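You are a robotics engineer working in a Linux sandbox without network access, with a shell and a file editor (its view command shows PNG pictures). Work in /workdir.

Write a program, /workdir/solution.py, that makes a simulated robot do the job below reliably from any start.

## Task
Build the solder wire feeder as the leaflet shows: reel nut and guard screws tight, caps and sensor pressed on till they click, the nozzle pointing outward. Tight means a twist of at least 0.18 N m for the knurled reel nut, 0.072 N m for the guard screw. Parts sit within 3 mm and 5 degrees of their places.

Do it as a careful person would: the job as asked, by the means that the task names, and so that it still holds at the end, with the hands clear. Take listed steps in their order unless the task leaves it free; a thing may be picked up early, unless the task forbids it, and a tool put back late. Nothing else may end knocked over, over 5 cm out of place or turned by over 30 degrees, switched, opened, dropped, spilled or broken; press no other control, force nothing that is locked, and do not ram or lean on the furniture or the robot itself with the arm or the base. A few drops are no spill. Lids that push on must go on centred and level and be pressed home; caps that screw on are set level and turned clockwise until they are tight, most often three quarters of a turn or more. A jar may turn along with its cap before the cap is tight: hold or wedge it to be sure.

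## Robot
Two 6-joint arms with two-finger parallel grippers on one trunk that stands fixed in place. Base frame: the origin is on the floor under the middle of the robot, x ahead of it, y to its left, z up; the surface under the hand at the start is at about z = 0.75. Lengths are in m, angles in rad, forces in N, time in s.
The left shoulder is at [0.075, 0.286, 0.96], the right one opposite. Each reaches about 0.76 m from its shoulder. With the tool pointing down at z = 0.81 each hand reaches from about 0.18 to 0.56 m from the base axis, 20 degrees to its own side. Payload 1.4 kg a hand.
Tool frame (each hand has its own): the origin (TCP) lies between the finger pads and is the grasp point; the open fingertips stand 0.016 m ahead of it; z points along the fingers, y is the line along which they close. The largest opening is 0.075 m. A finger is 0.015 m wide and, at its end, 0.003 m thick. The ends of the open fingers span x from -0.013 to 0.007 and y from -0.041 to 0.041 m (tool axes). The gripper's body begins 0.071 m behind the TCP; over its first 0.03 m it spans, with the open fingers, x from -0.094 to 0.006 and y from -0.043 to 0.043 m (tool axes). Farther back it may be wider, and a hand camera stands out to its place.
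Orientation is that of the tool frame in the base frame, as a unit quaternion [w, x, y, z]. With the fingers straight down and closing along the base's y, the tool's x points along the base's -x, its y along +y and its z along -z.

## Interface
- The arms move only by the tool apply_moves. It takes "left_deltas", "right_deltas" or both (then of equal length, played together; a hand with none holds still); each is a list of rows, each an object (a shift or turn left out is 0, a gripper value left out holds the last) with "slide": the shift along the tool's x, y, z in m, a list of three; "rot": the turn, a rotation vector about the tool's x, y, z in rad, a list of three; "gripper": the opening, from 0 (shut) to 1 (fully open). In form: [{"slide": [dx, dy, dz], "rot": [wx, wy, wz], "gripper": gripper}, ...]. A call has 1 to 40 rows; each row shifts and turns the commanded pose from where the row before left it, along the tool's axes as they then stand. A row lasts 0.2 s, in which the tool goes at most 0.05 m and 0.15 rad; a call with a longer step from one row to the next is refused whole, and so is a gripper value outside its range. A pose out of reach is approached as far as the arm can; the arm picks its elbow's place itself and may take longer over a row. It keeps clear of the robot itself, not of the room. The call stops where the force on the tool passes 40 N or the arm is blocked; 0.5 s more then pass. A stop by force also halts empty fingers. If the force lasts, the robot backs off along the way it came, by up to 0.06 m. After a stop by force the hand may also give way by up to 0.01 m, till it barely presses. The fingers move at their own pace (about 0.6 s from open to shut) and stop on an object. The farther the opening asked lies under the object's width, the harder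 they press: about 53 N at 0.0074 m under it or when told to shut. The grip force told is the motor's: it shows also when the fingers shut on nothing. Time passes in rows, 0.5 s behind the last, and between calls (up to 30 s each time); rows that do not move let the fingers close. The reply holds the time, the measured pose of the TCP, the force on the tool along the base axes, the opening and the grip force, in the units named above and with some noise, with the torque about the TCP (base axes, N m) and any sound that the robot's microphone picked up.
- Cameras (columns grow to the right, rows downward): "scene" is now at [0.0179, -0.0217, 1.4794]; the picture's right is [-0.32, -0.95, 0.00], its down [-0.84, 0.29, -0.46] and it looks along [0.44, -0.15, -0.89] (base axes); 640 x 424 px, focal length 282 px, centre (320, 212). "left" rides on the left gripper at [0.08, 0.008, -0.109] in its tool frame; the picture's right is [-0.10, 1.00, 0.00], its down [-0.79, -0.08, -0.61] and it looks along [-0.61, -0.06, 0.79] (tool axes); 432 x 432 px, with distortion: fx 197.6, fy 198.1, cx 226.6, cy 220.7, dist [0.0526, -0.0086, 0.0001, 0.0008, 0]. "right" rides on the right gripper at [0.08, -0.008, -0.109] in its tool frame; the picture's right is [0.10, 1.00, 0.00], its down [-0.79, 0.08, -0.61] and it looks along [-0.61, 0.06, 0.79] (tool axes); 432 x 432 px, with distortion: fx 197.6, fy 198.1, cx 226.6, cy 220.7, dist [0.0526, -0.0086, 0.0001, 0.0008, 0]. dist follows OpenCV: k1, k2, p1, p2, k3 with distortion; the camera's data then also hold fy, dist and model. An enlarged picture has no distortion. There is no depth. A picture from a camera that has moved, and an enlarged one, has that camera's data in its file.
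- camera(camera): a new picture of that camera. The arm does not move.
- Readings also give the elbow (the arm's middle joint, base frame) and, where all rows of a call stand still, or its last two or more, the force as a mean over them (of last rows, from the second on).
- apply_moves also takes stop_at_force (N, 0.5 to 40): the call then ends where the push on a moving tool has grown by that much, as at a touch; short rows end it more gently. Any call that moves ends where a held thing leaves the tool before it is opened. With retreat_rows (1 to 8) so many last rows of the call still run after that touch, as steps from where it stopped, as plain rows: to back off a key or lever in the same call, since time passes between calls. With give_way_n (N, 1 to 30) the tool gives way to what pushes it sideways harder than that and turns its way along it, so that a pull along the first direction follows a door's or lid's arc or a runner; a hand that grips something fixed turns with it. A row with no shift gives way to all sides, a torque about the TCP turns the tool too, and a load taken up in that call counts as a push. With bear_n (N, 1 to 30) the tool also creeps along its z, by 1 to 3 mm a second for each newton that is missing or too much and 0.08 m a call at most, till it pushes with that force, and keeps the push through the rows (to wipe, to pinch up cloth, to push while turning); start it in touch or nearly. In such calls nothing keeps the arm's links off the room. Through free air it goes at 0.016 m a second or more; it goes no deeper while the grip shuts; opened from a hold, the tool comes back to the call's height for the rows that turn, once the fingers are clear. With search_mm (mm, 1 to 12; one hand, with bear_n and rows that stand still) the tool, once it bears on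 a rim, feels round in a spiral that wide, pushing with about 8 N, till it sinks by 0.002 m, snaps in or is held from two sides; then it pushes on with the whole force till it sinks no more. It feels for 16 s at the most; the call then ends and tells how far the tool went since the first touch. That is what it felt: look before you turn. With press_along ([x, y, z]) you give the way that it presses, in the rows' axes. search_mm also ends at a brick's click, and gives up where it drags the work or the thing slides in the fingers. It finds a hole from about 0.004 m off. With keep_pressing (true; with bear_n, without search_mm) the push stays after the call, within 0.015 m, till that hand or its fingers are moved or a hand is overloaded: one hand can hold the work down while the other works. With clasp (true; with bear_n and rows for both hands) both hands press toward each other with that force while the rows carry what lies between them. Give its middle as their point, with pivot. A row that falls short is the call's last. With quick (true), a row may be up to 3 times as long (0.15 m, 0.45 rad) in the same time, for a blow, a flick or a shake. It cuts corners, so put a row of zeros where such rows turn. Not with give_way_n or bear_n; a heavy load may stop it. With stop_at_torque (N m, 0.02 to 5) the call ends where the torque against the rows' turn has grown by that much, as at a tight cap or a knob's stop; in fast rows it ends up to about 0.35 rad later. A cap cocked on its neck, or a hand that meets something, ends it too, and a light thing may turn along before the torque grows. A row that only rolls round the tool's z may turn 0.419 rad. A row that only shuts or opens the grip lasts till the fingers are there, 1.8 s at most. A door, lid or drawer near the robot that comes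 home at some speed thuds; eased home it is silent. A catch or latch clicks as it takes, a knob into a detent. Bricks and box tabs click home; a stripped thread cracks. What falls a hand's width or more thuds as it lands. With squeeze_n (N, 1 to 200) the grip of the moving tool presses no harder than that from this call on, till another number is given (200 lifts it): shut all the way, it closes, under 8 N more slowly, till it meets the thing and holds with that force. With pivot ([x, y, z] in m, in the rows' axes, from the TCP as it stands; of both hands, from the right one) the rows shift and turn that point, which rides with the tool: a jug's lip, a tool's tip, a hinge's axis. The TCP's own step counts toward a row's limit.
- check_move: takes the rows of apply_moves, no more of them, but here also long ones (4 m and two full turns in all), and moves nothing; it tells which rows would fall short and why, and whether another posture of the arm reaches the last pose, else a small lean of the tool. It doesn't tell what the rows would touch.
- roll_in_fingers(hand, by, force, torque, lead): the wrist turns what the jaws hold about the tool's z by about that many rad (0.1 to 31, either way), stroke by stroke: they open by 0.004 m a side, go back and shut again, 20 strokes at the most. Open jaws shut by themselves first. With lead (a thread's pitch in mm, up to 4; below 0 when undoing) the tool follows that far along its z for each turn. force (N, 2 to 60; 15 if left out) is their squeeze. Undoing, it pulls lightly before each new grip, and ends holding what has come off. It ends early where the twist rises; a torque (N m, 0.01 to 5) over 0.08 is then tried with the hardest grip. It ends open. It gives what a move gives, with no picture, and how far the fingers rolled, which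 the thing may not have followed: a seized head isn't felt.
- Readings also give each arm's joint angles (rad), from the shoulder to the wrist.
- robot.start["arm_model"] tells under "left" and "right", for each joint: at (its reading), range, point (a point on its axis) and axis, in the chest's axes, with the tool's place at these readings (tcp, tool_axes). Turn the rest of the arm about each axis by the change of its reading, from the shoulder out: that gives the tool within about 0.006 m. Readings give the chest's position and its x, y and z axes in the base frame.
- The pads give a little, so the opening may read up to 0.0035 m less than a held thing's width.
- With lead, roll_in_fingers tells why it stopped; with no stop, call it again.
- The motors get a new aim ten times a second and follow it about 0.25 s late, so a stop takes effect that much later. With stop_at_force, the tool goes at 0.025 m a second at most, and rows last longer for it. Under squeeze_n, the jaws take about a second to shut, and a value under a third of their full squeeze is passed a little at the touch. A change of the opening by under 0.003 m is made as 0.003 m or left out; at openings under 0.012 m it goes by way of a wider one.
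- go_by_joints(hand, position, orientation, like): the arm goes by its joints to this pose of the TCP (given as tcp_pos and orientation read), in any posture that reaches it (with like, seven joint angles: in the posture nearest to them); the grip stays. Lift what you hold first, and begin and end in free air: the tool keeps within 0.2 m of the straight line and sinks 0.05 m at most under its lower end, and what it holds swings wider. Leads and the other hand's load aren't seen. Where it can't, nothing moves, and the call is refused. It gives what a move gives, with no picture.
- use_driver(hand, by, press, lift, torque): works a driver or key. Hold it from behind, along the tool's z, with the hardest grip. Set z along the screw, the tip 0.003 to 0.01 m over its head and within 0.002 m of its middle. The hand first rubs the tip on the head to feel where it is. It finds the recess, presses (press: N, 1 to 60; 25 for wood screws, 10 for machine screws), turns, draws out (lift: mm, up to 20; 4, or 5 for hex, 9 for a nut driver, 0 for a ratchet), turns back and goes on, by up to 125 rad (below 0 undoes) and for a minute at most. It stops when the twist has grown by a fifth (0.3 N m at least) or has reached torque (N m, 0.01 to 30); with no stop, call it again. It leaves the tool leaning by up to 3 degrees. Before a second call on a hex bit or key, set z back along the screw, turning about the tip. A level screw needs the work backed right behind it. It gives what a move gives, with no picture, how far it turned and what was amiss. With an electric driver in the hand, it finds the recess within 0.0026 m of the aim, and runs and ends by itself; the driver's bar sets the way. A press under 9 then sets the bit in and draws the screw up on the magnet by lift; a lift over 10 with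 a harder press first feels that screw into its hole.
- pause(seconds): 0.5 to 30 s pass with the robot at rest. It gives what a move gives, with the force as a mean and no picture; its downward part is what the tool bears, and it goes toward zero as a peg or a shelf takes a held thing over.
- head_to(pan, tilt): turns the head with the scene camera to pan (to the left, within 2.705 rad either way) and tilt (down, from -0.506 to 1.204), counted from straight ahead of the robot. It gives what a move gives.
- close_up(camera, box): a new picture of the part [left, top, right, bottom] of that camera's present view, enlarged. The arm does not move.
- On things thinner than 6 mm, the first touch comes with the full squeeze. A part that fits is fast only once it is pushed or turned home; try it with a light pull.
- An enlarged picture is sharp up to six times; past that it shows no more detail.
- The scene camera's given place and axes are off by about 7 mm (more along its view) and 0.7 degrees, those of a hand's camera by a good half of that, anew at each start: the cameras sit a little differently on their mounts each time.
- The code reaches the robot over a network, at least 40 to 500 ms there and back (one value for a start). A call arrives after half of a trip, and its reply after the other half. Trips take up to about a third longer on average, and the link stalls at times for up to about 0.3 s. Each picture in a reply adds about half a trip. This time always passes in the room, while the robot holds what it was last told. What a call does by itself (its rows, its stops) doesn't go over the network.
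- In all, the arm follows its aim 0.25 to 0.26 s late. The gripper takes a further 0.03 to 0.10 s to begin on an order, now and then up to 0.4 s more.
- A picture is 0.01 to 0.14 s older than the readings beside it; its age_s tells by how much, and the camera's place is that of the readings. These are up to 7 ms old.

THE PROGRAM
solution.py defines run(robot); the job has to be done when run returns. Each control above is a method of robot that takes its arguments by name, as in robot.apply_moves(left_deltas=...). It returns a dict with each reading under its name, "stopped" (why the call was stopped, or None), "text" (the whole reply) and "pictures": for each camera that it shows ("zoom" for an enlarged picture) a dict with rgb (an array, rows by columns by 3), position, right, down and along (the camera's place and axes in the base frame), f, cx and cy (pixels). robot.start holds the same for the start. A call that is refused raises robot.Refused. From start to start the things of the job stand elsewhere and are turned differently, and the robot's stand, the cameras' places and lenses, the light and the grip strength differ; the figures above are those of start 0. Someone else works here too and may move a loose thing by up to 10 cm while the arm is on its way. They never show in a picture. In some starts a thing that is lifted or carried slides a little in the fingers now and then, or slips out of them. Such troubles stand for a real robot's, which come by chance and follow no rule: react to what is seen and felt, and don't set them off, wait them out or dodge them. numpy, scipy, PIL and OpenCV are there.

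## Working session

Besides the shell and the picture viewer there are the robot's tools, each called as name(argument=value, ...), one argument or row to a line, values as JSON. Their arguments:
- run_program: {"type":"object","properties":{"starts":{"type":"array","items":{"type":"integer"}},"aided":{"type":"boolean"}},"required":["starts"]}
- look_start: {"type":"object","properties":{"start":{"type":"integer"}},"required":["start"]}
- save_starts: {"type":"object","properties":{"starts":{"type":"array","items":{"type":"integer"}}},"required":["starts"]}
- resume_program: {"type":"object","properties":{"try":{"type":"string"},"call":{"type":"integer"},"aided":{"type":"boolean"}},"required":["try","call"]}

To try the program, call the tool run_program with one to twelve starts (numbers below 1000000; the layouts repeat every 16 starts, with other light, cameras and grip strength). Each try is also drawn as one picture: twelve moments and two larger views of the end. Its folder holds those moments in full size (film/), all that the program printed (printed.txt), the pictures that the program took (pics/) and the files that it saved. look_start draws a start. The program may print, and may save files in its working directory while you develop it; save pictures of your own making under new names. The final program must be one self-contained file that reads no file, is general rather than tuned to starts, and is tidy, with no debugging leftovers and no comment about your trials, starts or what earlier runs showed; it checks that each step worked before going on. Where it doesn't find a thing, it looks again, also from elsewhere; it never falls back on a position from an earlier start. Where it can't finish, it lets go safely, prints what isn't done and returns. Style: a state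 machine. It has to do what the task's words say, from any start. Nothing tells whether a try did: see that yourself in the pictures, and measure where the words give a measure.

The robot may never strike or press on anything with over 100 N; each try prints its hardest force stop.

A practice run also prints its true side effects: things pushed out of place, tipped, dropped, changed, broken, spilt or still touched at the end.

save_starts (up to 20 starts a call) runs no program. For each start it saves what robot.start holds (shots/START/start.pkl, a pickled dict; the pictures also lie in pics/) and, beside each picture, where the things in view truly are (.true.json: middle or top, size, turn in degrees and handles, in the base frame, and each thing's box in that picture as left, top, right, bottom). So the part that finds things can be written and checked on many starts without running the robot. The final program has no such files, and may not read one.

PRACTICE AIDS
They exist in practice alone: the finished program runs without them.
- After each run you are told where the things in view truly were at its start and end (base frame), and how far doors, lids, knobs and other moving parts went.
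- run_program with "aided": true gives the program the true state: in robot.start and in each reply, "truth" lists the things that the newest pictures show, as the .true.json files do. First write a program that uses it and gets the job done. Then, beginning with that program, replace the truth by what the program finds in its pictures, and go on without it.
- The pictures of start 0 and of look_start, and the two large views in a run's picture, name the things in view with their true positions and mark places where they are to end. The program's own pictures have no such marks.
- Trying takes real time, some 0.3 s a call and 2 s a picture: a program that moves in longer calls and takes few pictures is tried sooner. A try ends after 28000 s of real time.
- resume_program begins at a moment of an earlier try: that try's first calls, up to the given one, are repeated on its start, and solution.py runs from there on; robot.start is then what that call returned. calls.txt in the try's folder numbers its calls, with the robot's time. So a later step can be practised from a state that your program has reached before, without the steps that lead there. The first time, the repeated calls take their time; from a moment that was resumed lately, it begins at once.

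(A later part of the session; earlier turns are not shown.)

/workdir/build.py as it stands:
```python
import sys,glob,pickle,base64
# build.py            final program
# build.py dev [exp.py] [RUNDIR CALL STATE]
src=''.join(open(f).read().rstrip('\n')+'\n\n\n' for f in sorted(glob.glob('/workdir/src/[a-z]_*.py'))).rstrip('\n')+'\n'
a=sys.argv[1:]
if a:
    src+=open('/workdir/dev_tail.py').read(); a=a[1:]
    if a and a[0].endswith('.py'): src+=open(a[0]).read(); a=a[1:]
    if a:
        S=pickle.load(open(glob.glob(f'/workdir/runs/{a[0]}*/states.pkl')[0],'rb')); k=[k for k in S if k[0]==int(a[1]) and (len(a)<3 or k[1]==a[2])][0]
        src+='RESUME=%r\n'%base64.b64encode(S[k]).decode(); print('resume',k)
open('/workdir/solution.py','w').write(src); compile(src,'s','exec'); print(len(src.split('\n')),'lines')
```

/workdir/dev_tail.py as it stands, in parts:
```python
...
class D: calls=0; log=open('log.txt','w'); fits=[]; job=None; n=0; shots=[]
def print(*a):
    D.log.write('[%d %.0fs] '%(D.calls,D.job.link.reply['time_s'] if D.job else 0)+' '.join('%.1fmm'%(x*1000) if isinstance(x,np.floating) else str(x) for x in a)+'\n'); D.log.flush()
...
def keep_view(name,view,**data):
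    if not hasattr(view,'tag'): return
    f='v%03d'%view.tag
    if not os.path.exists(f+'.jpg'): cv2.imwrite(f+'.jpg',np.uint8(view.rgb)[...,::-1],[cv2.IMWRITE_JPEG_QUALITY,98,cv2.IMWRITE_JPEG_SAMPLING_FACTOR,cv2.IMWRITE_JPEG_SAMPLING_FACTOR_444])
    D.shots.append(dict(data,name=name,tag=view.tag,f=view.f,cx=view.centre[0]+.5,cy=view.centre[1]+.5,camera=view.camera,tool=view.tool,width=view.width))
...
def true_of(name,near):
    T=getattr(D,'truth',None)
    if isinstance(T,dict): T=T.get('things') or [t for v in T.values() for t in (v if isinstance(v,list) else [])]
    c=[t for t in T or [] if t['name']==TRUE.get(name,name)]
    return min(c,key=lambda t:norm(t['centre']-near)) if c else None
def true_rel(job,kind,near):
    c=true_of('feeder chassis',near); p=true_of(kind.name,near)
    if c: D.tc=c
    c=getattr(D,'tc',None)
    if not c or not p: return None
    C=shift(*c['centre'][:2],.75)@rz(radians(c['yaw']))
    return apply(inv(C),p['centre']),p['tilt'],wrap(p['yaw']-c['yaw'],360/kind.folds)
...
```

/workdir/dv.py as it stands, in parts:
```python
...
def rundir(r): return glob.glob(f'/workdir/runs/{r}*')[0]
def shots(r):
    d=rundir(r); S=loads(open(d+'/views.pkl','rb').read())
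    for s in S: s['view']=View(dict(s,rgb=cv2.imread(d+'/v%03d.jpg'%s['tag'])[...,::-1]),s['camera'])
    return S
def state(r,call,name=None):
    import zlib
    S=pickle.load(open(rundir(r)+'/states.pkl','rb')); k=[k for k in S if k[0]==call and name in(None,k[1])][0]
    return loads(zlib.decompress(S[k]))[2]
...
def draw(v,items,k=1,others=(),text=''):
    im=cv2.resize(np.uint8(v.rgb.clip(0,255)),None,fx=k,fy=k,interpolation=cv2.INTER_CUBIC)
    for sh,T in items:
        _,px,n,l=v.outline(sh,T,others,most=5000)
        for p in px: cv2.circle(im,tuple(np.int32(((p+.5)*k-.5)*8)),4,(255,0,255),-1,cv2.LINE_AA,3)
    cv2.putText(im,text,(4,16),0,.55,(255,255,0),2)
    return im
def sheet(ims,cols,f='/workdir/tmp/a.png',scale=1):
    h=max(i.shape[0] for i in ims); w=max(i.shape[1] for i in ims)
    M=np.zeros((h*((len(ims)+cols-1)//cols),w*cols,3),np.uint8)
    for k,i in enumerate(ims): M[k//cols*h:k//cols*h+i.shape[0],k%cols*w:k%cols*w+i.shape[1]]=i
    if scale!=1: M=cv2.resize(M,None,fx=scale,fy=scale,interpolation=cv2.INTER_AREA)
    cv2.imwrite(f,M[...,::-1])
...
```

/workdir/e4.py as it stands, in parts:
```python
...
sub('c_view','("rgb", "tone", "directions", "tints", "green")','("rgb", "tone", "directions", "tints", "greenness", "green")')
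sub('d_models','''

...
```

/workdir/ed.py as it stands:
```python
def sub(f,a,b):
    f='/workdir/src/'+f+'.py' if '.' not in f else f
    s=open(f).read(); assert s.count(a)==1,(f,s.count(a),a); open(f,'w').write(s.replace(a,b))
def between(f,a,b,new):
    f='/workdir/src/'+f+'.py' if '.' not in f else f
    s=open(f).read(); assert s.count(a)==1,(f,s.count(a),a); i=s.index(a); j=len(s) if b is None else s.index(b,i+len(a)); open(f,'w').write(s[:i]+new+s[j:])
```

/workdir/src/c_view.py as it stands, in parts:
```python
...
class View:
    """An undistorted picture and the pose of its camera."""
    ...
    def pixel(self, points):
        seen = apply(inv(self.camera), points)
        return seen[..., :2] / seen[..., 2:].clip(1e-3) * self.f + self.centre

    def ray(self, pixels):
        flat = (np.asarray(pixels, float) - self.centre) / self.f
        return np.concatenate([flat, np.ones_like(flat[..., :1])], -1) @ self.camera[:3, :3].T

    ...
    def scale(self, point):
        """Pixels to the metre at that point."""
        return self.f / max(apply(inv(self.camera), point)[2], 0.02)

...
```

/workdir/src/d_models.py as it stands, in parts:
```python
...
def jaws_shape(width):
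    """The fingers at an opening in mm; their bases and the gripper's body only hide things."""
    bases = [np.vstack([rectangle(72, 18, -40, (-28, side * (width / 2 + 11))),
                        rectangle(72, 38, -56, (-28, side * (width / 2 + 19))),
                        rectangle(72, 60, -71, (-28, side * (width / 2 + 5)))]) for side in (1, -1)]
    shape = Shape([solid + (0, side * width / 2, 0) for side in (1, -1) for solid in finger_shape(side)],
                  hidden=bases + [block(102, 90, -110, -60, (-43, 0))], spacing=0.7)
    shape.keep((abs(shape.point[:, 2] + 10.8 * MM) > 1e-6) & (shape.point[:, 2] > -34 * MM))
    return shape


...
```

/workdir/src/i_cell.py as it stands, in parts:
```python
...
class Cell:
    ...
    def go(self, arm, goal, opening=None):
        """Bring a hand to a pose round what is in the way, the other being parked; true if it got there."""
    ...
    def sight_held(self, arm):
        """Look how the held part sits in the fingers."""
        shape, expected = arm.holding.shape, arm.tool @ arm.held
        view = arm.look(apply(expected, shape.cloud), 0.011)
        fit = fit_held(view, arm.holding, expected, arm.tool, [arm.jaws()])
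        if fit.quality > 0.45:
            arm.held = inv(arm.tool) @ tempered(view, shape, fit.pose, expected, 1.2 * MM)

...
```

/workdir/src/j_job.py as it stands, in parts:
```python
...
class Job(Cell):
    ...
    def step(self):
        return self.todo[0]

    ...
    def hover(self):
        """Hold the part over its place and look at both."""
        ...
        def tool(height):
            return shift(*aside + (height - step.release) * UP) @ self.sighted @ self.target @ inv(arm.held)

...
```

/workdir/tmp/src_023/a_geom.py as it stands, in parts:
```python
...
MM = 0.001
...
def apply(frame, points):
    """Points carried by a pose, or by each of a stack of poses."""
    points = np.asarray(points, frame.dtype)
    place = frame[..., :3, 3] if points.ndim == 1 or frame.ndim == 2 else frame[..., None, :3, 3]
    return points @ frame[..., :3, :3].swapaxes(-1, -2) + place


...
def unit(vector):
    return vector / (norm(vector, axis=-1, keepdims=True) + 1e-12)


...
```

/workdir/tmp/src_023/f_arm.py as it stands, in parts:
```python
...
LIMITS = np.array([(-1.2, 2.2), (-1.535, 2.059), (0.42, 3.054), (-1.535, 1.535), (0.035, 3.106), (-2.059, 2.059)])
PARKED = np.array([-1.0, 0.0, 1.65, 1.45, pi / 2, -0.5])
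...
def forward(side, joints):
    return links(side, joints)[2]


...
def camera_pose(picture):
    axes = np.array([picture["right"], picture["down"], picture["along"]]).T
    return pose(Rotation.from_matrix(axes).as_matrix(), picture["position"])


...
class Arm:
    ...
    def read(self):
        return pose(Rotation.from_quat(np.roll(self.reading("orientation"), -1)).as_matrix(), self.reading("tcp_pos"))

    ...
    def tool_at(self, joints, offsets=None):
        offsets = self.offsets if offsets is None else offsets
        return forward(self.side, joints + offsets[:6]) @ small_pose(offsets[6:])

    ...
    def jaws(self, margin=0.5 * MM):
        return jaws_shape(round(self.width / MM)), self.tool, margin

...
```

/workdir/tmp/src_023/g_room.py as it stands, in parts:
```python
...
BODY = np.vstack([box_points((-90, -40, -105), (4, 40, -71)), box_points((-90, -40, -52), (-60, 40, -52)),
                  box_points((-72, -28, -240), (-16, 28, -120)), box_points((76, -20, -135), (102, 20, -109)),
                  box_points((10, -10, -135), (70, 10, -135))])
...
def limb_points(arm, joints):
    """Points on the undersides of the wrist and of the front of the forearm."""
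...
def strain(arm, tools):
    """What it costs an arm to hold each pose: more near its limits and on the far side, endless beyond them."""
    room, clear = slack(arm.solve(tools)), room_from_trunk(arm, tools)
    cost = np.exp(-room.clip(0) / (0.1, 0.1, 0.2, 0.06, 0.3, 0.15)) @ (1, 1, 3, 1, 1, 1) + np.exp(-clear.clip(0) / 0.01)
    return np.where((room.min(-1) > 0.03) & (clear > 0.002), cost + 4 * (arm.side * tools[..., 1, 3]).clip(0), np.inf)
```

```bash
cd /workdir; export OMP_NUM_THREADS=1; cat > t48.py <<'E'
from dv import *
import zlib
print(list(pickle.load(open(rundir('024_start53')+'/states.pkl','rb'))))
job=state('024_start53',120,'pick'); arm=job.arms[0]
eye=np.array([0.0179,-0.0217,1.4794])
rnd=np.random.default_rng(0); n=400000
q=rnd.uniform(LIMITS[:,0]+.3,LIMITS[:,1]-.3,(n,6)); T=forward(1,q); p=T[:,:3,3]; ray=unit(eye-p)
for zlo,zhi in((1.0,1.05),(1.08,1.13),(1.18,1.25)):
    al=(ray*T[:,:3,1]).sum(1)
    ok=(p[:,2]>zlo)&(p[:,2]<zhi)&(p[:,0]>.25)&(p[:,0]<.38)&(abs(p[:,1])<.2)&(abs(al)>.85)
    low=np.minimum(apply(T[ok],BODY)[...,2].min(1),limb_points(arm,q[ok])[...,2].min(1))
    c=norm((q[ok]-PARKED)*(0,1,1,1,1,1),axis=1)+6*(1-abs(al[ok]))+8*(p[ok,2]-low)
    print(ok.sum())
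    for k in np.argsort(c)[:5]: print(np.round(q[ok][k],2).tolist(),p[ok][k]*1000,'low %.2f'%low[k],'ray in tool',ray[ok][k]@T[ok][k][:3,:3]*10,'d %.2f'%norm(eye-p[ok][k]),'z',T[ok][k][:3,2]*10)
E
python t48.py; cat tmp/t47.out
```

```text
[(0, 'begin'), (6, 'survey'), (29, 'search'), (29, 'choose'), (29, 'pick'), (40, 'hover'), (43, 'insert'), (45, 'release'), (48, 'check'), (50, 'choose'), (50, 'pick'), (60, 'hover'), (64, 'insert'), (67, 'steer'), (69, 'release'), (72, 'check'), (76, 'retake'), (81, 'withdraw'), (82, 'hover'), (86, 'insert'), (91, 'steer'), (97, 'release'), (100, 'check'), (107, 'choose'), (107, 'pick'), (109, 'survey'), (120, 'search'), (120, 'choose'), (120, 'pick'), (133, 'hover'), (137, 'insert'), (142, 'steer'), (144, 'withdraw'), (145, 'hover'), (149, 'insert'), (153, 'steer'), (155, 'withdraw'), (156, 'hover'), (160, 'insert'), (163, 'steer'), (165, 'withdraw'), (166, 'hover'), (170, 'insert'), (172, 'steer'), (174, 'withdraw'), (175, 'hover'), (179, 'insert'), (183, 'steer'), (185, 'withdraw'), (186, 'hover'), (190, 'insert'), (193, 'steer'), (195, 'withdraw'), (196, 'hover'), (200, 'insert'), (202, 'steer'), (204, 'withdraw'), (205, 'set_aside'), (205, 'stage'), (212, 'choose'), (212, 'pick'), (222, 'hover'), (226, 'insert'), (228, 'steer'), (230, 'withdraw'), (231, 'hover'), (235, 'insert'), (237, 'steer'), (239, 'withdraw'), (240, 'hover'), (244, 'insert'), (246, 'steer'), (248, 'withdraw'), (249, 'hover'), (253, 'insert'), (255, 'steer'), (257, 'withdraw'), (258, 'hover'), (262, 'insert'), (266, 'steer'), (268, 'withdraw'), (269, 'hover'), (273, 'insert'), (275, 'steer'), (277, 'withdraw'), (278, 'hover'), (282, 'insert'), (285, 'steer'), (287, 'withdraw'), (288, 'set_aside'), (288, 'stage'), (295, 'choose'), (295, 'pick'), (297, 'choose'),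 (297, 'pick'), (307, 'hover'), (311, 'insert'), (313, 'steer'), (315, 'release'), (318, 'check'), (322, 'choose'), (322, 'fasten'), (328, 'stroke'), (333, 'choose'), (333, 'fasten'), (338, 'stroke'), (343, 'choose'), (343, 'finish'), (344, 'report')]
137
[0.51, 0.22, 1.64, 1.21, 0.64, -0.5] [ 264.6  -46.2 1012.6] low 1.02 ray in tool [-1.4  9.3 -3.3] d 0.53 z [-3.6  7.2 -6. ]
[0.57, 0.26, 1.52, 1.17, 0.61, -0.29] [ 270.1  -12.2 1037. ] low 1.04 ray in tool [-0.1  9.5 -3.3] d 0.51 z [-3.5  7.5 -5.6]
[0.07, -0.23, 2.07, 1.05, 0.57, -0.22] [ 264.6 -151.2 1032.2] low 1.03 ray in tool [ 0.2  9.6 -2.7] d 0.53 z [ 0.8  8.5 -5.2]
[-0.03, -0.19, 2.04, 1.07, 0.8, -0.21] [ 287.3 -197.3 1005.8] low 1.03 ray in tool [ 1.   8.9 -4.5] d 0.57 z [ 1.8  6.9 -7. ]
[0.18, -0.25, 2.06, 1.1, 0.87, -0.22] [ 251.3 -163.4 1004.9] low 1.03 ray in tool [-0.2  8.7 -4.9] d 0.55 z [ 0.5  6.7 -7.4]
156
[0.28, -0.05, 1.8, 1.16, 0.42, -0.09] [ 258.   -87.8 1088.1] low 1.08 ray in tool [ 1.7  9.8 -1.2] d 0.46 z [-1.6  9.  -4. ]
[0.44, -0.02, 1.64, 1.11, 0.63, 0.1] [ 263.9  -53.7 1098.5] low 1.10 ray in tool [ 1.9  9.3 -3.2] d 0.45 z [-1.3  8.3 -5.4]
[0.63, 0.1, 1.45, 1.2, 0.77, -0.33] [ 260.3  -16.8 1089.5] low 1.09 ray in tool [-2.3  8.7 -4.4] d 0.46 z [-2.1  7.4 -6.4]
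[0.28, 0.13, 1.41, 1.06, 0.77, 0.02] [ 369.8  -87.4 1103.6] low 1.11 ray in tool [ 1.8  8.9 -4.3] d 0.52 z [ 1.4  7.9 -6. ]
[0.64, 0.13, 1.54, 0.93, 0.69, 0.04] [ 267.3   18.3 1082.7] low 1.08 ray in tool [ 0.1  9.1 -4.2] d 0.47 z [-2.   8.1 -5.4]
327
[0.17, -0.24, 1.4, 1.17, 0.59, -0.09] [ 285.1 -123.3 1221.3] low 1.17 ray in tool [-1.4  9.7 -2. ] d 0.39 z [ 2.6  8.9 -3.8]
[0.47, 0.05, 1.28, 1.11, 0.51, 0.18] [ 275.3  -21.3 1199.4] low 1.17 ray in tool [ 1.7  9.7 -1.9] d 0.38 z [-1.2  9.2 -3.7]
[0.49, 0.29, 1.02, 1.15, 0.57, -0.0] [ 333.5    4.1 1180.8] low 1.15 ray in tool [ 0.8  9.6 -2.7] d 0.44 z [-1.   9.  -4.2]
[0.15, -0.47, 1.53, 1.21, 0.98, -0.0] [ 264.1 -175.5 1195.8] low 1.17 ray in tool [-1.9  8.7 -4.6] d 0.41 z [ 5.4  6.4 -5.4]
[0.18, -0.02, 1.14, 1.07, 0.69, 0.09] [ 358.5 -113.4 1246. ] low 1.20 ray in tool [ 0.8  9.4 -3.2] d 0.42 z [ 3.8  8.5 -3.7]
32 14 guard screw 0.79 [ 0.3 -0.5] up0.2; guard screw 0.73 1mm up0.2 COUNT {}
```

```bash
cd /workdir; cat > exp.py <<'E'
FAST=150
def glance(job,arm,half=53):
    lens=job.link("camera",camera="scene")["pictures"]["scene"]
    cam=job.scene_fix@camera_pose(lens); u,v=View(lens,cam).pixel(apply(arm.tool,(0,0,0))).astype(int).tolist()
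    pic=job.link("close_up",camera="scene",box=[u-half,v-35,u+half,v+35])["pictures"]["zoom"]
    view=View(pic,job.scene_fix@camera_pose(pic)); view.tag=D.calls; view.tool=arm.tool; view.width=arm.width
    keep_view('show',view,kind=arm.holding,shape=arm.holding.shape,pose=arm.tool@arm.held,start=arm.tool@arm.held,others=[arm.jaws()],q=0,held=arm.held)
def hook(job,state):
    arm=job.arm; held=arm.held.copy()
    for q in ([.25,-.15,1.9,1.15,.5,-.15],[.25,-.15,1.9,1.15,.2,-.15],[.25,-.15,1.9,1.15,.9,-.15],[.3,-.15,1.45,1.15,.5,0.]):
        print('go',job.go(arm,arm.tool_at(np.array(q))))
        glance(job,arm); job.sight_held(arm); arm.held=held.copy()
    job.hover(); arm.held=held.copy()
    T=job.arm.tool@job.arm.held; m=apply(T,job.step.kind.shape.middle); t=true_rel(job,job.step.kind,m)
    print('   truth-est in tool',(apply(job.sighted,t[0])-m)@arm.tool[:3,:3]*1000,'tilt',t[1],'est %.0f'%degrees(np.arccos(T[2,2])),true_of('guard screw',m))
E
python build.py dev exp.py 024_start53 133 hover; cat tmp/t47.out
```

```text
resume (133, 'hover')
2395 lines
32 14 guard screw 0.79 [ 0.3 -0.5] up0.2; guard screw 0.73 1mm up0.2 COUNT {}
```

resume_program(
  try="runs/024_start53",
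  call=133,
  aided=true,
)

```text
start 53: the program ran to its end; ended at 285 s after 20 calls; force stops 0; side effects: sf screw2 is still touched; picture: runs/025_start53/film.png
truly, at the start (base frame, m): feeder chassis middle [0.462, -0.236, 0.806], turned 10.0 degrees; brake disc middle [0.435, -0.024, 0.754], turned 148.0 degrees; solder wire reel middle [0.26, -0.129, 0.768], turned 53.0 degrees; reel collar middle [0.307, -0.284, 0.755], turned -88.0 degrees; drive roller middle [0.295, -0.211, 0.756], turned 140.0 degrees; pinch roller middle [0.341, -0.378, 0.756], turned 52.0 degrees; inlet guide middle [0.486, 0.161, 0.764], turned 148.0 degrees; outlet nozzle middle [0.564, -0.125, 0.764], turned -31.0 degrees; roller guard middle [0.274, -0.545, 0.754], turned -40.0 degrees; knurled reel nut middle [0.413, -0.134, 0.757], turned -163.0 degrees; roller cap middle [0.408, -0.463, 0.755], turned -58.0 degrees; roller cap middle [0.369, -0.424, 0.755], turned -44.0 degrees; wire sensor middle [0.344, -0.135, 0.758], turned 97.0 degrees; electric cross screwdriver middle [0.514, -0.37, 0.909], turned -90.0 degrees; way bar (green end pushed in: it drives in; red: o middle [0.509, -0.37, 0.858], slid to 0.005 (shut -0.005, open 0.005); electric cross screwdriver shaft middle [0.515, -0.37, 0.805], turned to -0.0 degrees (shut 0.0, open 360.0)
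truly, at the end (base frame, m): feeder chassis middle [0.462, -0.236, 0.806], turned 11.0 degrees; brake disc middle [0.435, -0.024, 0.754], turned 148.0 degrees; solder wire reel middle [0.26, -0.129, 0.768], turned 53.0 degrees; reel collar middle [0.307, -0.284, 0.755], turned -88.0 degrees; drive roller middle [0.295, -0.211, 0.756], turned 140.0 degrees; pinch roller middle [0.341, -0.378, 0.756], turned 52.0 degrees; inlet guide middle [0.486, 0.161, 0.764], turned 148.0 degrees; outlet nozzle middle [0.564, -0.125, 0.764], turned -31.0 degrees; roller guard middle [0.507, -0.227, 0.83], turned 11.0 degrees; knurled reel nut middle [0.413, -0.134, 0.757], turned -163.0 degrees; roller cap middle [0.408, -0.463, 0.755], turned -58.0 degrees; roller cap middle [0.369, -0.424, 0.755], turned -44.0 degrees; wire sensor middle [0.344, -0.135, 0.758], turned 97.0 degrees; guard screw middle [0.514, -0.263, 0.835], turned 38.0 degrees; guard screw middle [0.501, -0.194, 0.859], turned 146.0 degrees; way bar (green end pushed in: it drives in; red: o middle [0.509, -0.37, 0.858], slid to 0.005 (shut -0.005, open 0.005)
truly, parts that move: way bar (green end pushed in: it drives in; red: o slides from -5 (shut) to 5 (open) mm: 5 at the start, 5 to 5 on the way, 5 at the end; electric cross screwdriver shaft turns from 0 (shut) to 360 (open) degrees: -0 at the start, -0 to -0 on the way, -0 at the end
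[] left 3 calls 153 sim 282s real 76s
```

```bash
cd /workdir; export OMP_NUM_THREADS=1; cat runs/025_start53/log.txt | cut -c1-330; cat > t49.py <<'E'
from dv import *
S=[s for s in shots(sys.argv[1]) if s['name']=='show']
ims=[]
for s in S:
    v=s['view']; print(v.size,v.f,v.scale(s['tool'][:3,3])*MM, unit(apply(inv(s['tool']),v.eye)))
    ims.append(draw(v,[(s['others'][0][0],s['tool'])],text=str(s['tag'])))
sheet(ims,2)
E
python t49.py 025_start53; cat tmp/t47.out; ps aux | grep t47
```

```text
[134 263s] go True
[137 263s]    held guard screw 0.85 w7.7 [ 0.7 -0.1 -1.2] [ 0.9 -0.2 -1.4]
[138 267s] go True
[141 267s]    held guard screw 0.85 w7.7 [ 0.  -0.3 -0.2] [ 1.5 -0.2 -2.4]
[142 271s] go True
[145 271s]    held guard screw 0.77 w7.7 [ 0.5 -0.4 -0.9] [ 0.  -0.5 -0.1]
[146 276s] go True
[149 276s]    held guard screw 0.85 w7.7 [-1.1 -0.   1.3] [ 0.6 -0.  -1. ]
[151 282s]    held guard screw 0.85 w7.7 [-1.2  0.1  1.6] [ 0.8 -0.2 -1.3]
[152 282s]    chassis right 0.77 1823 [-3.3  2.6 -0.6] [ 0.2  0.2 -0.8]
[153 282s]    seated 0.96 [-0.3  0.4 -0.1] [-0.1 -0.   0.4]
[153 282s]    mouth [ 0.1 -0.4 -0. ]
[153 282s]    truth-est in tool [-0.2 -0.   0.1] tilt 1 est 1 {'name': 'guard screw', 'centre': [0.501, -0.194, 0.859], 'size': [0.009, 0.009, 0.016], 'yaw': 146.0, 'tilt': 1, 'foot_top_z': [0.851, 0.867]}
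[640 424] 1706.6 3.5750734124199917 [ 0.2  1.  -0.2]
[640 424] 1706.6 3.960295766577033 [0.2 1.  0.1]
[640 424] 1706.6 3.2329261282958113 [ 0.2  0.9 -0.5]
[640 424] 1706.6 4.378891922164768 [ 0.1  1.  -0.1]
32 14 guard screw 0.79 [ 0.3 -0.5] up0.2; guard screw 0.73 1mm up0.2 COUNT {}
33 14 roller cap 0.82 [ 0.7 -0.2] up1.0; guard screw 0.66 [ 0.6 -0.3] up0.2; guard screw 0.46 1mm up0.2 COUNT {}
34 14 guard screw 0.74 2mm up0.2; guard screw 0.62 1mm up0.2 COUNT {}
35 14 guard screw 0.73 1mm up0.2; guard screw 0.58 1mm up0.2 COUNT {}
36 14 roller cap 0.81 [ 0.3 -0.6] up1.0; guard screw 0.67 0mm up0.2; guard screw 0.65 [ 0.5 -0.2] up0.2 COUNT {}
37 14 guard 0.98 4mm up1.0; inlet guide 0.94 4mm up1.0; guard screw 0.78 [ 0.5 -0.1] up0.2; guard screw 0.71 [ 0.5 -0.1] up0.2 COUNT {}
38 14 guard screw 0.73 2mm up0.2; guard screw 0.66 3mm up0.2 COUNT {}
39 14 guard screw 0.66 1mm up0.2; guard screw 0.64 2mm up0.2 COUNT {}
40 13 guard screw 0.61 [ 0.5 -0.1] up0.2 COUNT {'guard screw': 1}
41 14 reel nut 0.96 5mm up1.0; collar 0.93 5mm up1.0; brake disc 0.93 4mm up1.0; guard screw 0.74 1mm up0.2; guard screw 0.67 [ 0.5 -0. ] up0.2 COUNT {}
42 14 roller cap 0.75 4mm up1.0; guard screw 0.68 2mm up0.2; guard screw 0.62 3mm up0.2 COUNT {}
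43 14 guard screw 0.62 2mm up0.2; guard screw 0.58 [ 0.6 -0.2] up0.2 COUNT {}
agent     7320  0.0  0.0   4320  2640 ?        S    15:08   0:00 grep t47
```

View /workdir/tmp/a.png

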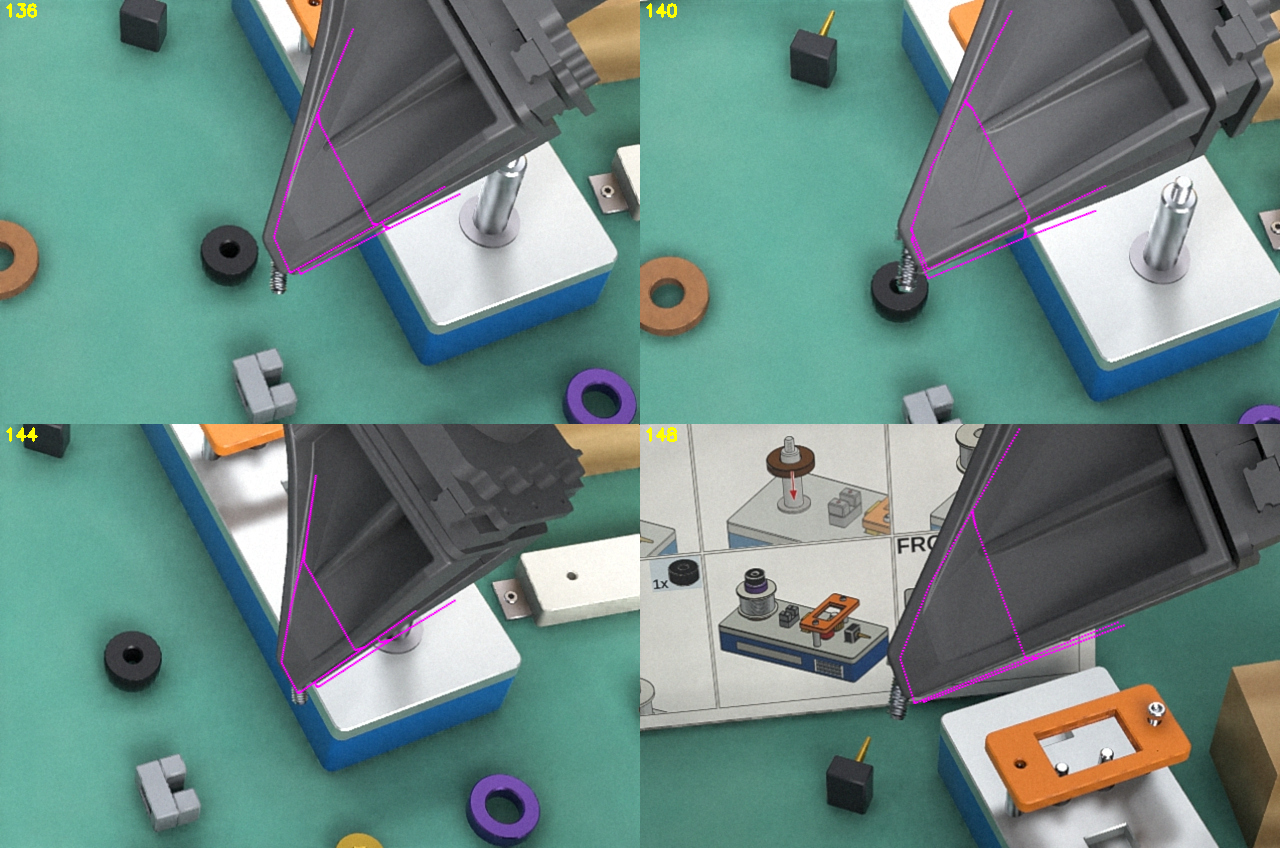

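```bash
cd /workdir; export OMP_NUM_THREADS=1; for r in 48 51 52 53; do echo == $r; grep -E "PICK guard screw|truth-est|held guard screw|touch|depth" runs/024_start$r/log.txt | awk '/PICK/{n=0} {n++} n<=7' | sed -E 's/ +/ /g' | cut -c1-150; done; cat tmp/t47.out | tail -4
```

```text
== 48
[55 155s] touch 1.1mm -0.4mm [-1. 1.3 7.1]
[64 170s] truth-est [-1.5 0.4 -0.3] tilt 0 est 1 yaw 0
[72 183s] PICK guard screw [ 335.6 -530.6 752.2] cost 2.3 right tilt 35>-44 mount
[74 203s] PICK guard screw [ 327.6 -531.1 755.1] cost 1.5 right tilt -20>59 mount
[79 229s] touch 1.5mm -1.0mm [-2.7 2.1 5.3]
[89 249s] held guard screw 0.76 w7.8 [ 1.4 -0.6 -1.1] [ 0.1 -0.1 -0.2]
[91 249s] truth-est [ 0.9 -0.8 0.2] tilt 2 est 1 yaw -4
[98 262s] depth 1.0mm
[101 269s] held guard screw 0.77 w7.8 [ 0.7 -0. -1.2] [-0.1 -0.1 0.2]
[103 269s] truth-est [ 0.8 -1.2 0. ] tilt 3 est 0 yaw -4
[166 381s] PICK guard screw [256.1 -76.8 753.5] cost 1.2 right tilt -20>59 mount
[171 409s] touch 2.1mm -1.5mm [3.7 4.4 6.5]
[179 425s] held guard screw 0.80 w7.8 [-0.5 -0.7 1.3] [ 1. -0.1 -1.7]
[181 425s] truth-est [ 0.6 1.1 -0.4] tilt 3 est 2 yaw -0
[185 433s] depth 3.0mm
[192 440s] PICK guard screw [ 369.2 -400.1 765.8] cost 5.4 right tilt 7>0 SNATCH 0
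[205 464s] PICK guard screw [ 352.1 -342.6 753.7] cost 2.9 right tilt 35>-44 mount
[207 483s] PICK guard screw [ 331.8 -344.7 752.9] cost 4.1 right tilt 10>10 stage [ 286.1 -393.2]
[212 494s] touch 0.2mm 0.9mm [-1.3 0.4 0.7]
[219 506s] held guard screw 0.95 w7.7 [ 0.4 0.1 -1. ] [-0. -0.1 1.3]
[224 516s] PICK guard screw [ 286.1 -393.2 753.7] cost 1.3 right tilt -30>49 mount
[229 525s] touch 1.7mm -0.4mm [ 2.7 -1.4 6.1]
[239 546s] held guard screw 0.91 w7.7 [-0.8 -0. -0.7] [ 0.1 -0.3 -0.1]
[241 546s] truth-est [-0.7 -0.2 0. ] tilt 0 est 0 yaw -1
[248 559s] depth 3.2mm
== 51
[39 86s] touch 0.2mm 0.5mm [ 3. -0.7 3. ]
[56 117s] touch -0.9mm -1.4mm [-0.7 1.4 6.7]
[65 134s] truth-est [0.4 1.3 0.8] tilt 1 est 1 yaw -0
[75 148s] PICK guard screw [404.1 66.3 752.9] cost 2.0 left tilt -10>69 mount
[81 176s] touch -2.0mm -2.1mm [-0.6 0.6 5.9]
[91 194s] held guard screw 0.88 w7.8 [-1.8 0.2 -0.3] [-1.2 0.2 3. ]
[93 194s] truth-est [-0.6 1.3 0. ] tilt 4 est 3 yaw 3
[100 206s] depth 3.1mm
[107 213s] PICK guard screw [ 223.3 -168.4 766.6] cost 5.3 right tilt -30>0 SNATCH 0
[114 242s] touch 0.1mm -0.2mm [ 0.7 -0.9 -0.8]
[124 256s] held guard screw 0.62 w8.1 [-0.5 -0.9 0.4] [-0.7 0.1 -0.4]
[129 265s] PICK guard screw [ 260. -160. 768.5] cost 5.4 right tilt -21>0 SNATCH 1
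[134 284s] touch -0.6mm -1.6mm [ 1.9 -1.3 3.6]
[139 292s] PICK guard screw [ 250.8 -152.1 754. ] cost 2.8 right tilt 0>79 mount
[144 301s] touch 1.2mm 0.2mm [-1.1 -1. 2. ]
[153 318s] held guard screw 0.83 w7.8 [ 0.1 -0.1 2.8] [-0.3 -0.3 1.5]
[155 318s] truth-est [-0.5 0.7 -0.5] tilt 1 est 2 yaw 0
[162 330s] depth 2.5mm
[186 371s] held guard screw 0.26 w7.8 [-0.3 0.7 2.2] [-0.1 0.1 0.3]
== 52
[35 94s] touch -0.8mm 0.9mm [-0.2 0.4 1.7]
[42 104s] truth-est [ 0.3 -1.2 0.8] tilt 1 est 1 yaw -0
[50 118s] PICK guard screw [ 537.2 -177.1 752.7] cost 4.1 right tilt 28>-51 mount
[63 131s] PICK guard screw [ 536.7 -175.2 752.9] cost 4.8 right tilt 20>20 stage [ 343.9 -166.8]
[68 161s] touch -0.7mm -1.3mm [-4. -0.2 6.5]
[78 180s] held guard screw 0.79 w15.0 [-0.5 -0.3 -0.6] [ 2.8 0.2 -0.2]
[83 191s] PICK guard screw [ 343.9 -166.8 752.9] cost 1.3 right tilt -20>59 mount
[85 196s] PICK guard screw [ 335.7 -158.5 767.9] cost 5.1 right tilt 5>0 SNATCH 0
[87 220s] PICK guard screw [ 342.2 -169.6 753.9] cost 1.4 right tilt -20>59 mount
[89 226s] PICK guard screw [ 336.2 -158.9 768.5] cost 5.1 right tilt 5>0 SNATCH 0
[91 250s] PICK guard screw [ 341.9 -168.5 753.3] cost 1.4 right tilt -20>59 mount
[104 267s] PICK guard screw [ 343.4 -169.7 752.9] cost 2.2 right tilt 0>79 mount
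[109 307s] touch -0.8mm -0.7mm [-1.2 -0.7 7. ]
[119 328s] held guard screw 0.93 w7.7 [-0.2 -0.3 -0.8] [ 0.8 -0.2 -4.2]
[121 328s] truth-est [ 0.5 0.3 -0.7] tilt 5 est 5 yaw -1
[127 339s] depth 3.7mm
[131 346s] depth 3.9mm
[138 354s] PICK guard screw [ 584.5 -138.7 753. ] cost 5.6 right tilt 30>0 SNATCH 6
[143 380s] touch -0.2mm 0.1mm [-5. -1.9 5.4]
[153 399s] held guard screw 0.99 w7.7 [ 0.3 -0.3 0.7] [2.8 0.5 3.2]
[158 409s] PICK guard screw [ 341.4 -152.3 749.5] cost 2.3 right tilt 35>-44 mount
[163 419s] touch 1.1mm 1.1mm [-1.1 -0.5 1.6]
[170 435s] held guard screw 0.89 w7.3 [-0.1 0. 1.6] [ 0. -0.3 0. ]
[172 435s] truth-est [-1. 0.6 0.4] tilt 2 est 0 yaw 5
[177 444s] depth 4.1mm
[181 451s] depth 5.8mm
[196 476s] held guard screw 0.97 w7.7 [-1.3 0.1 -0.9] [-0.1 -0.1 -0.1]
[244 539s] PICK guard screw [ 560. -288. 750.5] cost 4.4 right tilt 10>10 stage [ 311.4 -352.3]
[257 568s] PICK guard screw [ 560. -288. 750.5] cost 4.6 right tilt 10>10 stage [ 304. -355.]
[270 596s] PICK guard screw [ 560.1 -288. 750.5] cost 4.7 right tilt -10>-10 stage [264. -15.]
[283 626s] PICK guard screw [ 560.1 -288.1 750.5] cost 5.9 right tilt 10>10 stage [ 311.4 -352.3]
[296 654s] PICK guard screw [ 560.1 -288.1 750.5] cost 6.1 right tilt 10>10 stage [304. -95.]
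[309 681s] PICK guard screw [ 560.1 -288. 750.5] cost 6.2 right tilt 35>35 stage [262.6 -12.7]
[322 709s] PICK guard screw [ 560. -288. 750.5] cost 6.2 right tilt -10>-10 stage [264. -15.]
[335 740s] PICK guard screw [ 560. -288. 750.6] cost 7.4 right tilt 10>10 stage [ 311.4 -352.3]
== 53
[35 85s] touch 4.6mm 0.2mm [0. 2. 6.5]
[43 98s] truth-est [-0.8 2.6 0.1] tilt 1 est 1 yaw -0
[50 109s] PICK guard screw [ 496.5 -114.4 752.3] cost 2.2 right tilt 35>-44 mount
[55 124s] touch 1.1mm 1.5mm [-1. 0.2 3.7]
[62 138s] held guard screw 0.95 w7.7 [-1.2 -0.2 0.9] [1.9 0.2 1.8]
[64 138s] truth-est [-0.6 0.8 -0.7] tilt 5 est 3 yaw 3
[69 147s] depth 2.0mm
[84 171s] held guard screw 0.90 w7.7 [-2.2 -0.1 -0.6] [0.4 0.4 0.4]
[86 171s] truth-est [-0.3 -0.4 -1. ] tilt 0 est 1 yaw -3
[107 201s] PICK guard screw [ 350.4 -440.9 752.3] cost 3.0 right tilt 28>-51 mount
[120 215s] PICK guard screw [ 452.2 -130.9 755.9] cost 1.2 right tilt -20>59 mount
[125 244s] touch -0.6mm -1.9mm [-3.4 1.3 6.9]
[135 265s] held guard screw 0.80 w7.7 [ 0.9 -0.8 -1.4] [ 0.1 -0. -0.1]
[137 265s] truth-est [ 1.4 -0.5 -0. ] tilt 2 est 0 yaw -1
[144 278s] depth 0.2mm
[147 284s] held guard screw 0.78 w7.7 [ 0.5 -0.2 -0.8] [-0.4 -0.2 0.7]
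[149 284s] truth-est [ 2.2 -0.5 0.7] tilt 2 est 1 yaw -0
[212 389s] PICK guard screw [302.2 -70.1 754.8] cost 1.4 right tilt -10>69 mount
[217 398s] touch 1.0mm -0.1mm [3.6 1.7 6. ]
[224 411s] held guard screw 0.96 w7.7 [-0.4 0.4 -1.5] [-0.8 0.3 2.2]
[226 411s] truth-est [-2.3 1. -0.9] tilt 14 est 3 yaw 2
[230 417s] depth -0.1mm
[233 422s] held guard screw 0.95 w7.7 [ 0.2 -0. -0.4] [-0. 0.3 0. ]
[235 422s] truth-est [-2.4 0.9 -0.9] tilt 13 est 1 yaw 1
[295 518s] PICK guard screw [302.2 -69.8 754.4] cost 1.4 right tilt -10>69 mount
[297 519s] PICK guard screw [298.9 -69. 755.7] cost 1.7 right tilt -10>69 mount
[302 529s] touch 0.7mm 0.2mm [-0.9 -0.7 5.6]
[309 542s] held guard screw 0.92 w7.7 [0.2 0.5 0.2] [-0.9 0.3 2.4]
[311 542s] truth-est [-1.9 0.5 -0.8] tilt 3 est 3 yaw -1
[315 549s] depth 2.6mm
40 13 guard screw 0.61 [ 0.5 -0.1] up0.2 COUNT {'guard screw': 1}
41 14 reel nut 0.96 5mm up1.0; collar 0.93 5mm up1.0; brake disc 0.93 4mm up1.0; guard screw 0.74 1mm up0.2; guard screw 0.67 [ 0.5 -0. ] up0.2 COUNT {}
42 14 roller cap 0.75 4mm up1.0; guard screw 0.68 2mm up0.2; guard screw 0.62 3mm up0.2 COUNT {}
43 14 guard screw 0.62 2mm up0.2; guard screw 0.58 [ 0.6 -0.2] up0.2 COUNT {}
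```

```bash
cd /workdir; export OMP_NUM_THREADS=1; cat > t48.py <<'E'
from dv import *
job=state('024_start53',120,'pick'); arm=job.arms[0]
eye=np.array([0.0179,-0.0217,1.4794])
for q in ([-.1,-.15,1.85,1.15,.25,0],[.1,-.15,1.7,1.15,.2,0.],[0,-.15,1.7,1.15,.2,0.],[-.15,-.1,1.65,1.15,.2,0.],[0,-.2,1.7,1.25,.15,0.],[0,-.3,1.7,1.35,.15,0.],[0,-.3,1.7,1.35,.15,.3],[0,-.3,1.7,1.35,.15,-.3],[0,-.3,1.8,1.1,.15,0]):
    q=np.array(q); T=forward(1,q); p=T[:3,3]; ray=unit(eye-p)
    low=min(apply(T,BODY)[...,2].min(),limb_points(arm,q[None])[...,2].min())
    print(q.tolist(),p*1000,'low %.2f'%low,'ray in tool',ray@T[:3,:3]*10,'d %.2f'%norm(eye-p),'bg',(eye+(p-eye)*.729/(eye[2]-p[2]))*1000,strain(arm,T[None]))
E
python t48.py; cat tmp/t47.out | tail -4; python -c "
import pickle
print([k for k in pickle.load(open('runs/024_start52/states.pkl','rb')) if k[1]=='hover'])"
```

```text
[-0.1, -0.15, 1.85, 1.15, 0.25, 0.0] [ 297.2 -161.9 1126. ] low 1.10 ray in tool [3.8 9.3 0.1] d 0.47 bg [ 594.  -310.8  750.4] [0.5]
[0.1, -0.15, 1.7, 1.15, 0.2, 0.0] [ 272.8 -114.8 1170.5] low 1.13 ray in tool [2.2 9.7 1. ] d 0.41 bg [ 619.5 -241.6  750.4] [0.6]
[0.0, -0.15, 1.7, 1.15, 0.2, 0.0] [ 290.2 -137.  1170.5] low 1.13 ray in tool [2.7 9.6 0.8] d 0.43 bg [ 660.6 -293.9  750.4] [0.6]
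[-0.15, -0.1, 1.65, 1.15, 0.2, 0.0] [ 324.9 -175.2 1172.2] low 1.13 ray in tool [3.6 9.3 0.5] d 0.46 bg [ 746.5 -386.   750.4] [0.6]
[0.0, -0.2, 1.7, 1.25, 0.15, 0.0] [ 264.8 -135.6 1187.8] low 1.15 ray in tool [2.9 9.4 1.5] d 0.40 bg [ 634.9 -306.3  750.4] [0.7]
[0.0, -0.3, 1.7, 1.35, 0.15, 0.0] [ 230.3 -135.6 1204.8] low 1.16 ray in tool [2.5 9.5 1.7] d 0.37 bg [ 581.7 -324.   750.4] [0.9]
[0.0, -0.3, 1.7, 1.35, 0.15, 0.3] [ 227.2 -133.6 1217.4] low 1.19 ray in tool [5.3 8.3 1.8] d 0.35 bg [ 600.3 -333.2  750.4] [1.]
[0.0, -0.3, 1.7, 1.35, 0.15, -0.3] [ 237.  -137.5 1193.7] low 1.13 ray in tool [-0.5  9.9  1.7] d 0.38 bg [ 576.9 -317.2  750.4] [0.7]
[0.0, -0.3, 1.8, 1.1, 0.15, 0.0] [ 255.4 -135.6 1182. ] low 1.13 ray in tool [1.3 9.8 1.4] d 0.40 bg [ 600.  -300.8  750.4] [0.7]
40 13 guard screw 0.61 [ 0.5 -0.1] up0.2 COUNT {'guard screw': 1}
41 14 reel nut 0.96 5mm up1.0; collar 0.93 5mm up1.0; brake disc 0.93 4mm up1.0; guard screw 0.74 1mm up0.2; guard screw 0.67 [ 0.5 -0. ] up0.2 COUNT {}
42 14 roller cap 0.75 4mm up1.0; guard screw 0.68 2mm up0.2; guard screw 0.62 3mm up0.2 COUNT {}
43 14 guard screw 0.62 2mm up0.2; guard screw 0.58 [ 0.6 -0.2] up0.2 COUNT {}
[(39, 'hover'), (117, 'hover'), (168, 'hover'), (194, 'hover'), (213, 'hover'), (233, 'hover')]
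```

```bash
cd /workdir; python - <<'E'
s=open('exp.py').read()
s=s.replace("([.25,-.15,1.9,1.15,.5,-.15],[.25,-.15,1.9,1.15,.2,-.15],[.25,-.15,1.9,1.15,.9,-.15],[.3,-.15,1.45,1.15,.5,0.])","([.15,-.15,1.85,1.15,.15,-.15],[.0,-.3,1.75,1.35,.15,-.2],[.35,-.15,1.9,1.3,.15,-.2])")
open('exp.py','w').write(s)
from ed import *
sub('d_models',"shape.point[:, 2] + 10.8 * MM","shape.point[:, 2] + 12.3 * MM")
E
python build.py dev exp.py 024_start53 222 hover; ps aux | grep t47; cat tmp/t47.out | tail -4
```

```text
resume (222, 'hover')
2395 lines
agent     7392  0.0  0.0   4320  2656 ?        S    15:09   0:00 grep t47
41 14 reel nut 0.96 5mm up1.0; collar 0.93 5mm up1.0; brake disc 0.93 4mm up1.0; guard screw 0.74 1mm up0.2; guard screw 0.67 [ 0.5 -0. ] up0.2 COUNT {}
42 14 roller cap 0.75 4mm up1.0; guard screw 0.68 2mm up0.2; guard screw 0.62 3mm up0.2 COUNT {}
43 14 guard screw 0.62 2mm up0.2; guard screw 0.58 [ 0.6 -0.2] up0.2 COUNT {}
44 14 guard screw 0.79 1mm up0.2; guard screw 0.61 [ 0.5 -0.1] up0.2 COUNT {}
```

resume_program(
  try="runs/024_start53",
  call=222,
  aided=true,
)

```text
start 53: the program ran to its end; ended at 427 s after 16 calls; force stops 0; side effects: sf screw2 is still touched; picture: runs/026_start53/film.png
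truly, at the start (base frame, m): feeder chassis middle [0.462, -0.236, 0.806], turned 10.0 degrees; brake disc middle [0.435, -0.024, 0.754], turned 148.0 degrees; solder wire reel middle [0.26, -0.129, 0.768], turned 53.0 degrees; reel collar middle [0.307, -0.284, 0.755], turned -88.0 degrees; drive roller middle [0.295, -0.211, 0.756], turned 140.0 degrees; pinch roller middle [0.341, -0.378, 0.756], turned 52.0 degrees; inlet guide middle [0.486, 0.161, 0.764], turned 148.0 degrees; outlet nozzle middle [0.564, -0.125, 0.764], turned -31.0 degrees; roller guard middle [0.274, -0.545, 0.754], turned -40.0 degrees; knurled reel nut middle [0.413, -0.134, 0.757], turned -163.0 degrees; roller cap middle [0.408, -0.463, 0.755], turned -58.0 degrees; roller cap middle [0.369, -0.424, 0.755], turned -44.0 degrees; wire sensor middle [0.344, -0.135, 0.758], turned 97.0 degrees; electric cross screwdriver middle [0.514, -0.37, 0.909], turned -90.0 degrees; way bar (green end pushed in: it drives in; red: o middle [0.509, -0.37, 0.858], slid to 0.005 (shut -0.005, open 0.005); electric cross screwdriver shaft middle [0.515, -0.37, 0.805], turned to -0.0 degrees (shut 0.0, open 360.0)
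truly, at the end (base frame, m): feeder chassis middle [0.462, -0.236, 0.806], turned 11.0 degrees; brake disc middle [0.435, -0.024, 0.754], turned 148.0 degrees; solder wire reel middle [0.26, -0.129, 0.768], turned 53.0 degrees; reel collar middle [0.307, -0.284, 0.755], turned -88.0 degrees; drive roller middle [0.295, -0.211, 0.756], turned 140.0 degrees; pinch roller middle [0.341, -0.378, 0.756], turned 52.0 degrees; inlet guide middle [0.486, 0.161, 0.764], turned 148.0 degrees; outlet nozzle middle [0.564, -0.125, 0.764], turned -31.0 degrees; roller guard middle [0.508, -0.227, 0.83], turned 10.0 degrees; knurled reel nut middle [0.413, -0.134, 0.757], turned -163.0 degrees; wire sensor middle [0.344, -0.135, 0.758], turned 97.0 degrees; guard screw middle [0.514, -0.263, 0.835], turned 38.0 degrees; guard screw middle [0.497, -0.191, 0.86], turned 148.0 degrees; way bar (green end pushed in: it drives in; red: o middle [0.509, -0.37, 0.858], slid to 0.005 (shut -0.005, open 0.005); electric cross screwdriver middle [0.514, -0.37, 0.909], turned -90.0 degrees; electric cross screwdriver shaft middle [0.515, -0.37, 0.805], turned to -0.0 degrees (shut 0.0, open 360.0)
truly, parts that move: way bar (green end pushed in: it drives in; red: o slides from -5 (shut) to 5 (open) mm: 5 at the start, 5 to 5 on the way, 5 at the end; electric cross screwdriver shaft turns from 0 (shut) to 360 (open) degrees: -0 at the start, -0 to -0 on the way, -0 at the end
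[] left 3 calls 238 sim 424s real 58s
```

```bash
cd /workdir; python build.py dev exp.py 024_start52 168 hover
```

```text
resume (168, 'hover')
2395 lines
```

resume_program(
  try="runs/024_start52",
  call=168,
  aided=true,
)

```text
start 52: the program ran to its end; ended at 450 s after 16 calls; force stops 0; side effects: sf screw2 is still touched; picture: runs/027_start52/film.png
truly, at the start (base frame, m): feeder chassis middle [0.445, -0.212, 0.806], turned -90.0 degrees; brake disc middle [0.309, -0.224, 0.754], turned 178.0 degrees; solder wire reel middle [0.581, -0.057, 0.768], turned 80.0 degrees; reel collar middle [0.442, 0.004, 0.755], turned 77.0 degrees; drive roller middle [0.484, -0.528, 0.756], turned -147.0 degrees; pinch roller middle [0.363, -0.235, 0.756], turned 39.0 degrees; inlet guide middle [0.266, -0.168, 0.764], turned 122.0 degrees; outlet nozzle middle [0.584, -0.273, 0.764], turned -138.0 degrees; roller guard middle [0.382, -0.392, 0.754], turned 85.0 degrees; knurled reel nut middle [0.491, -0.053, 0.757], turned 109.0 degrees; roller cap middle [0.326, -0.285, 0.755], turned 57.0 degrees; wire sensor middle [0.358, -0.023, 0.758], turned 53.0 degrees; electric cross screwdriver middle [0.564, -0.42, 0.909], turned -90.0 degrees; way bar (green end pushed in: it drives in; red: o middle [0.559, -0.42, 0.858], slid to 0.005 (shut -0.005, open 0.005); electric cross screwdriver shaft middle [0.565, -0.42, 0.805], turned to -0.0 degrees (shut 0.0, open 360.0); cross screwdriver middle [0.565, -0.503, 0.851], turned -90.0 degrees
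truly, at the end (base frame, m): feeder chassis middle [0.445, -0.212, 0.806], turned -90.0 degrees; brake disc middle [0.309, -0.224, 0.754], turned 178.0 degrees; solder wire reel middle [0.581, -0.057, 0.768], turned 80.0 degrees; reel collar middle [0.442, 0.004, 0.755], turned 77.0 degrees; drive roller middle [0.484, -0.528, 0.756], turned -147.0 degrees; pinch roller middle [0.363, -0.235, 0.756], turned 39.0 degrees; inlet guide middle [0.266, -0.168, 0.764], turned 122.0 degrees; outlet nozzle middle [0.584, -0.273, 0.764], turned -138.0 degrees; roller guard middle [0.445, -0.258, 0.83], turned 90.0 degrees; knurled reel nut middle [0.491, -0.053, 0.757], turned 109.0 degrees; roller cap middle [0.326, -0.285, 0.755], turned 57.0 degrees; wire sensor middle [0.358, -0.023, 0.758], turned 53.0 degrees; guard screw middle [0.409, -0.258, 0.835], turned -126.0 degrees; guard screw middle [0.481, -0.254, 0.857], turned -146.0 degrees; way bar (green end pushed in: it drives in; red: o middle [0.559, -0.42, 0.858], slid to 0.005 (shut -0.005, open 0.005); electric cross screwdriver middle [0.564, -0.42, 0.909], turned -90.0 degrees
truly, parts that move: way bar (green end pushed in: it drives in; red: o slides from -5 (shut) to 5 (open) mm: 5 at the start, 5 to 5 on the way, 5 at the end; electric cross screwdriver shaft turns from 0 (shut) to 360 (open) degrees: -0 at the start, -0 to -0 on the way, -0 at the end
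[] left 3 calls 184 sim 447s real 54s
```

```bash
cd /workdir; python build.py dev exp.py 024_start51 89 hover || python -c "
import pickle
print([k for k in pickle.load(open('runs/024_start51/states.pkl','rb')) if k[1]=='hover'])"
```

```text
resume (89, 'hover')
2395 lines
```

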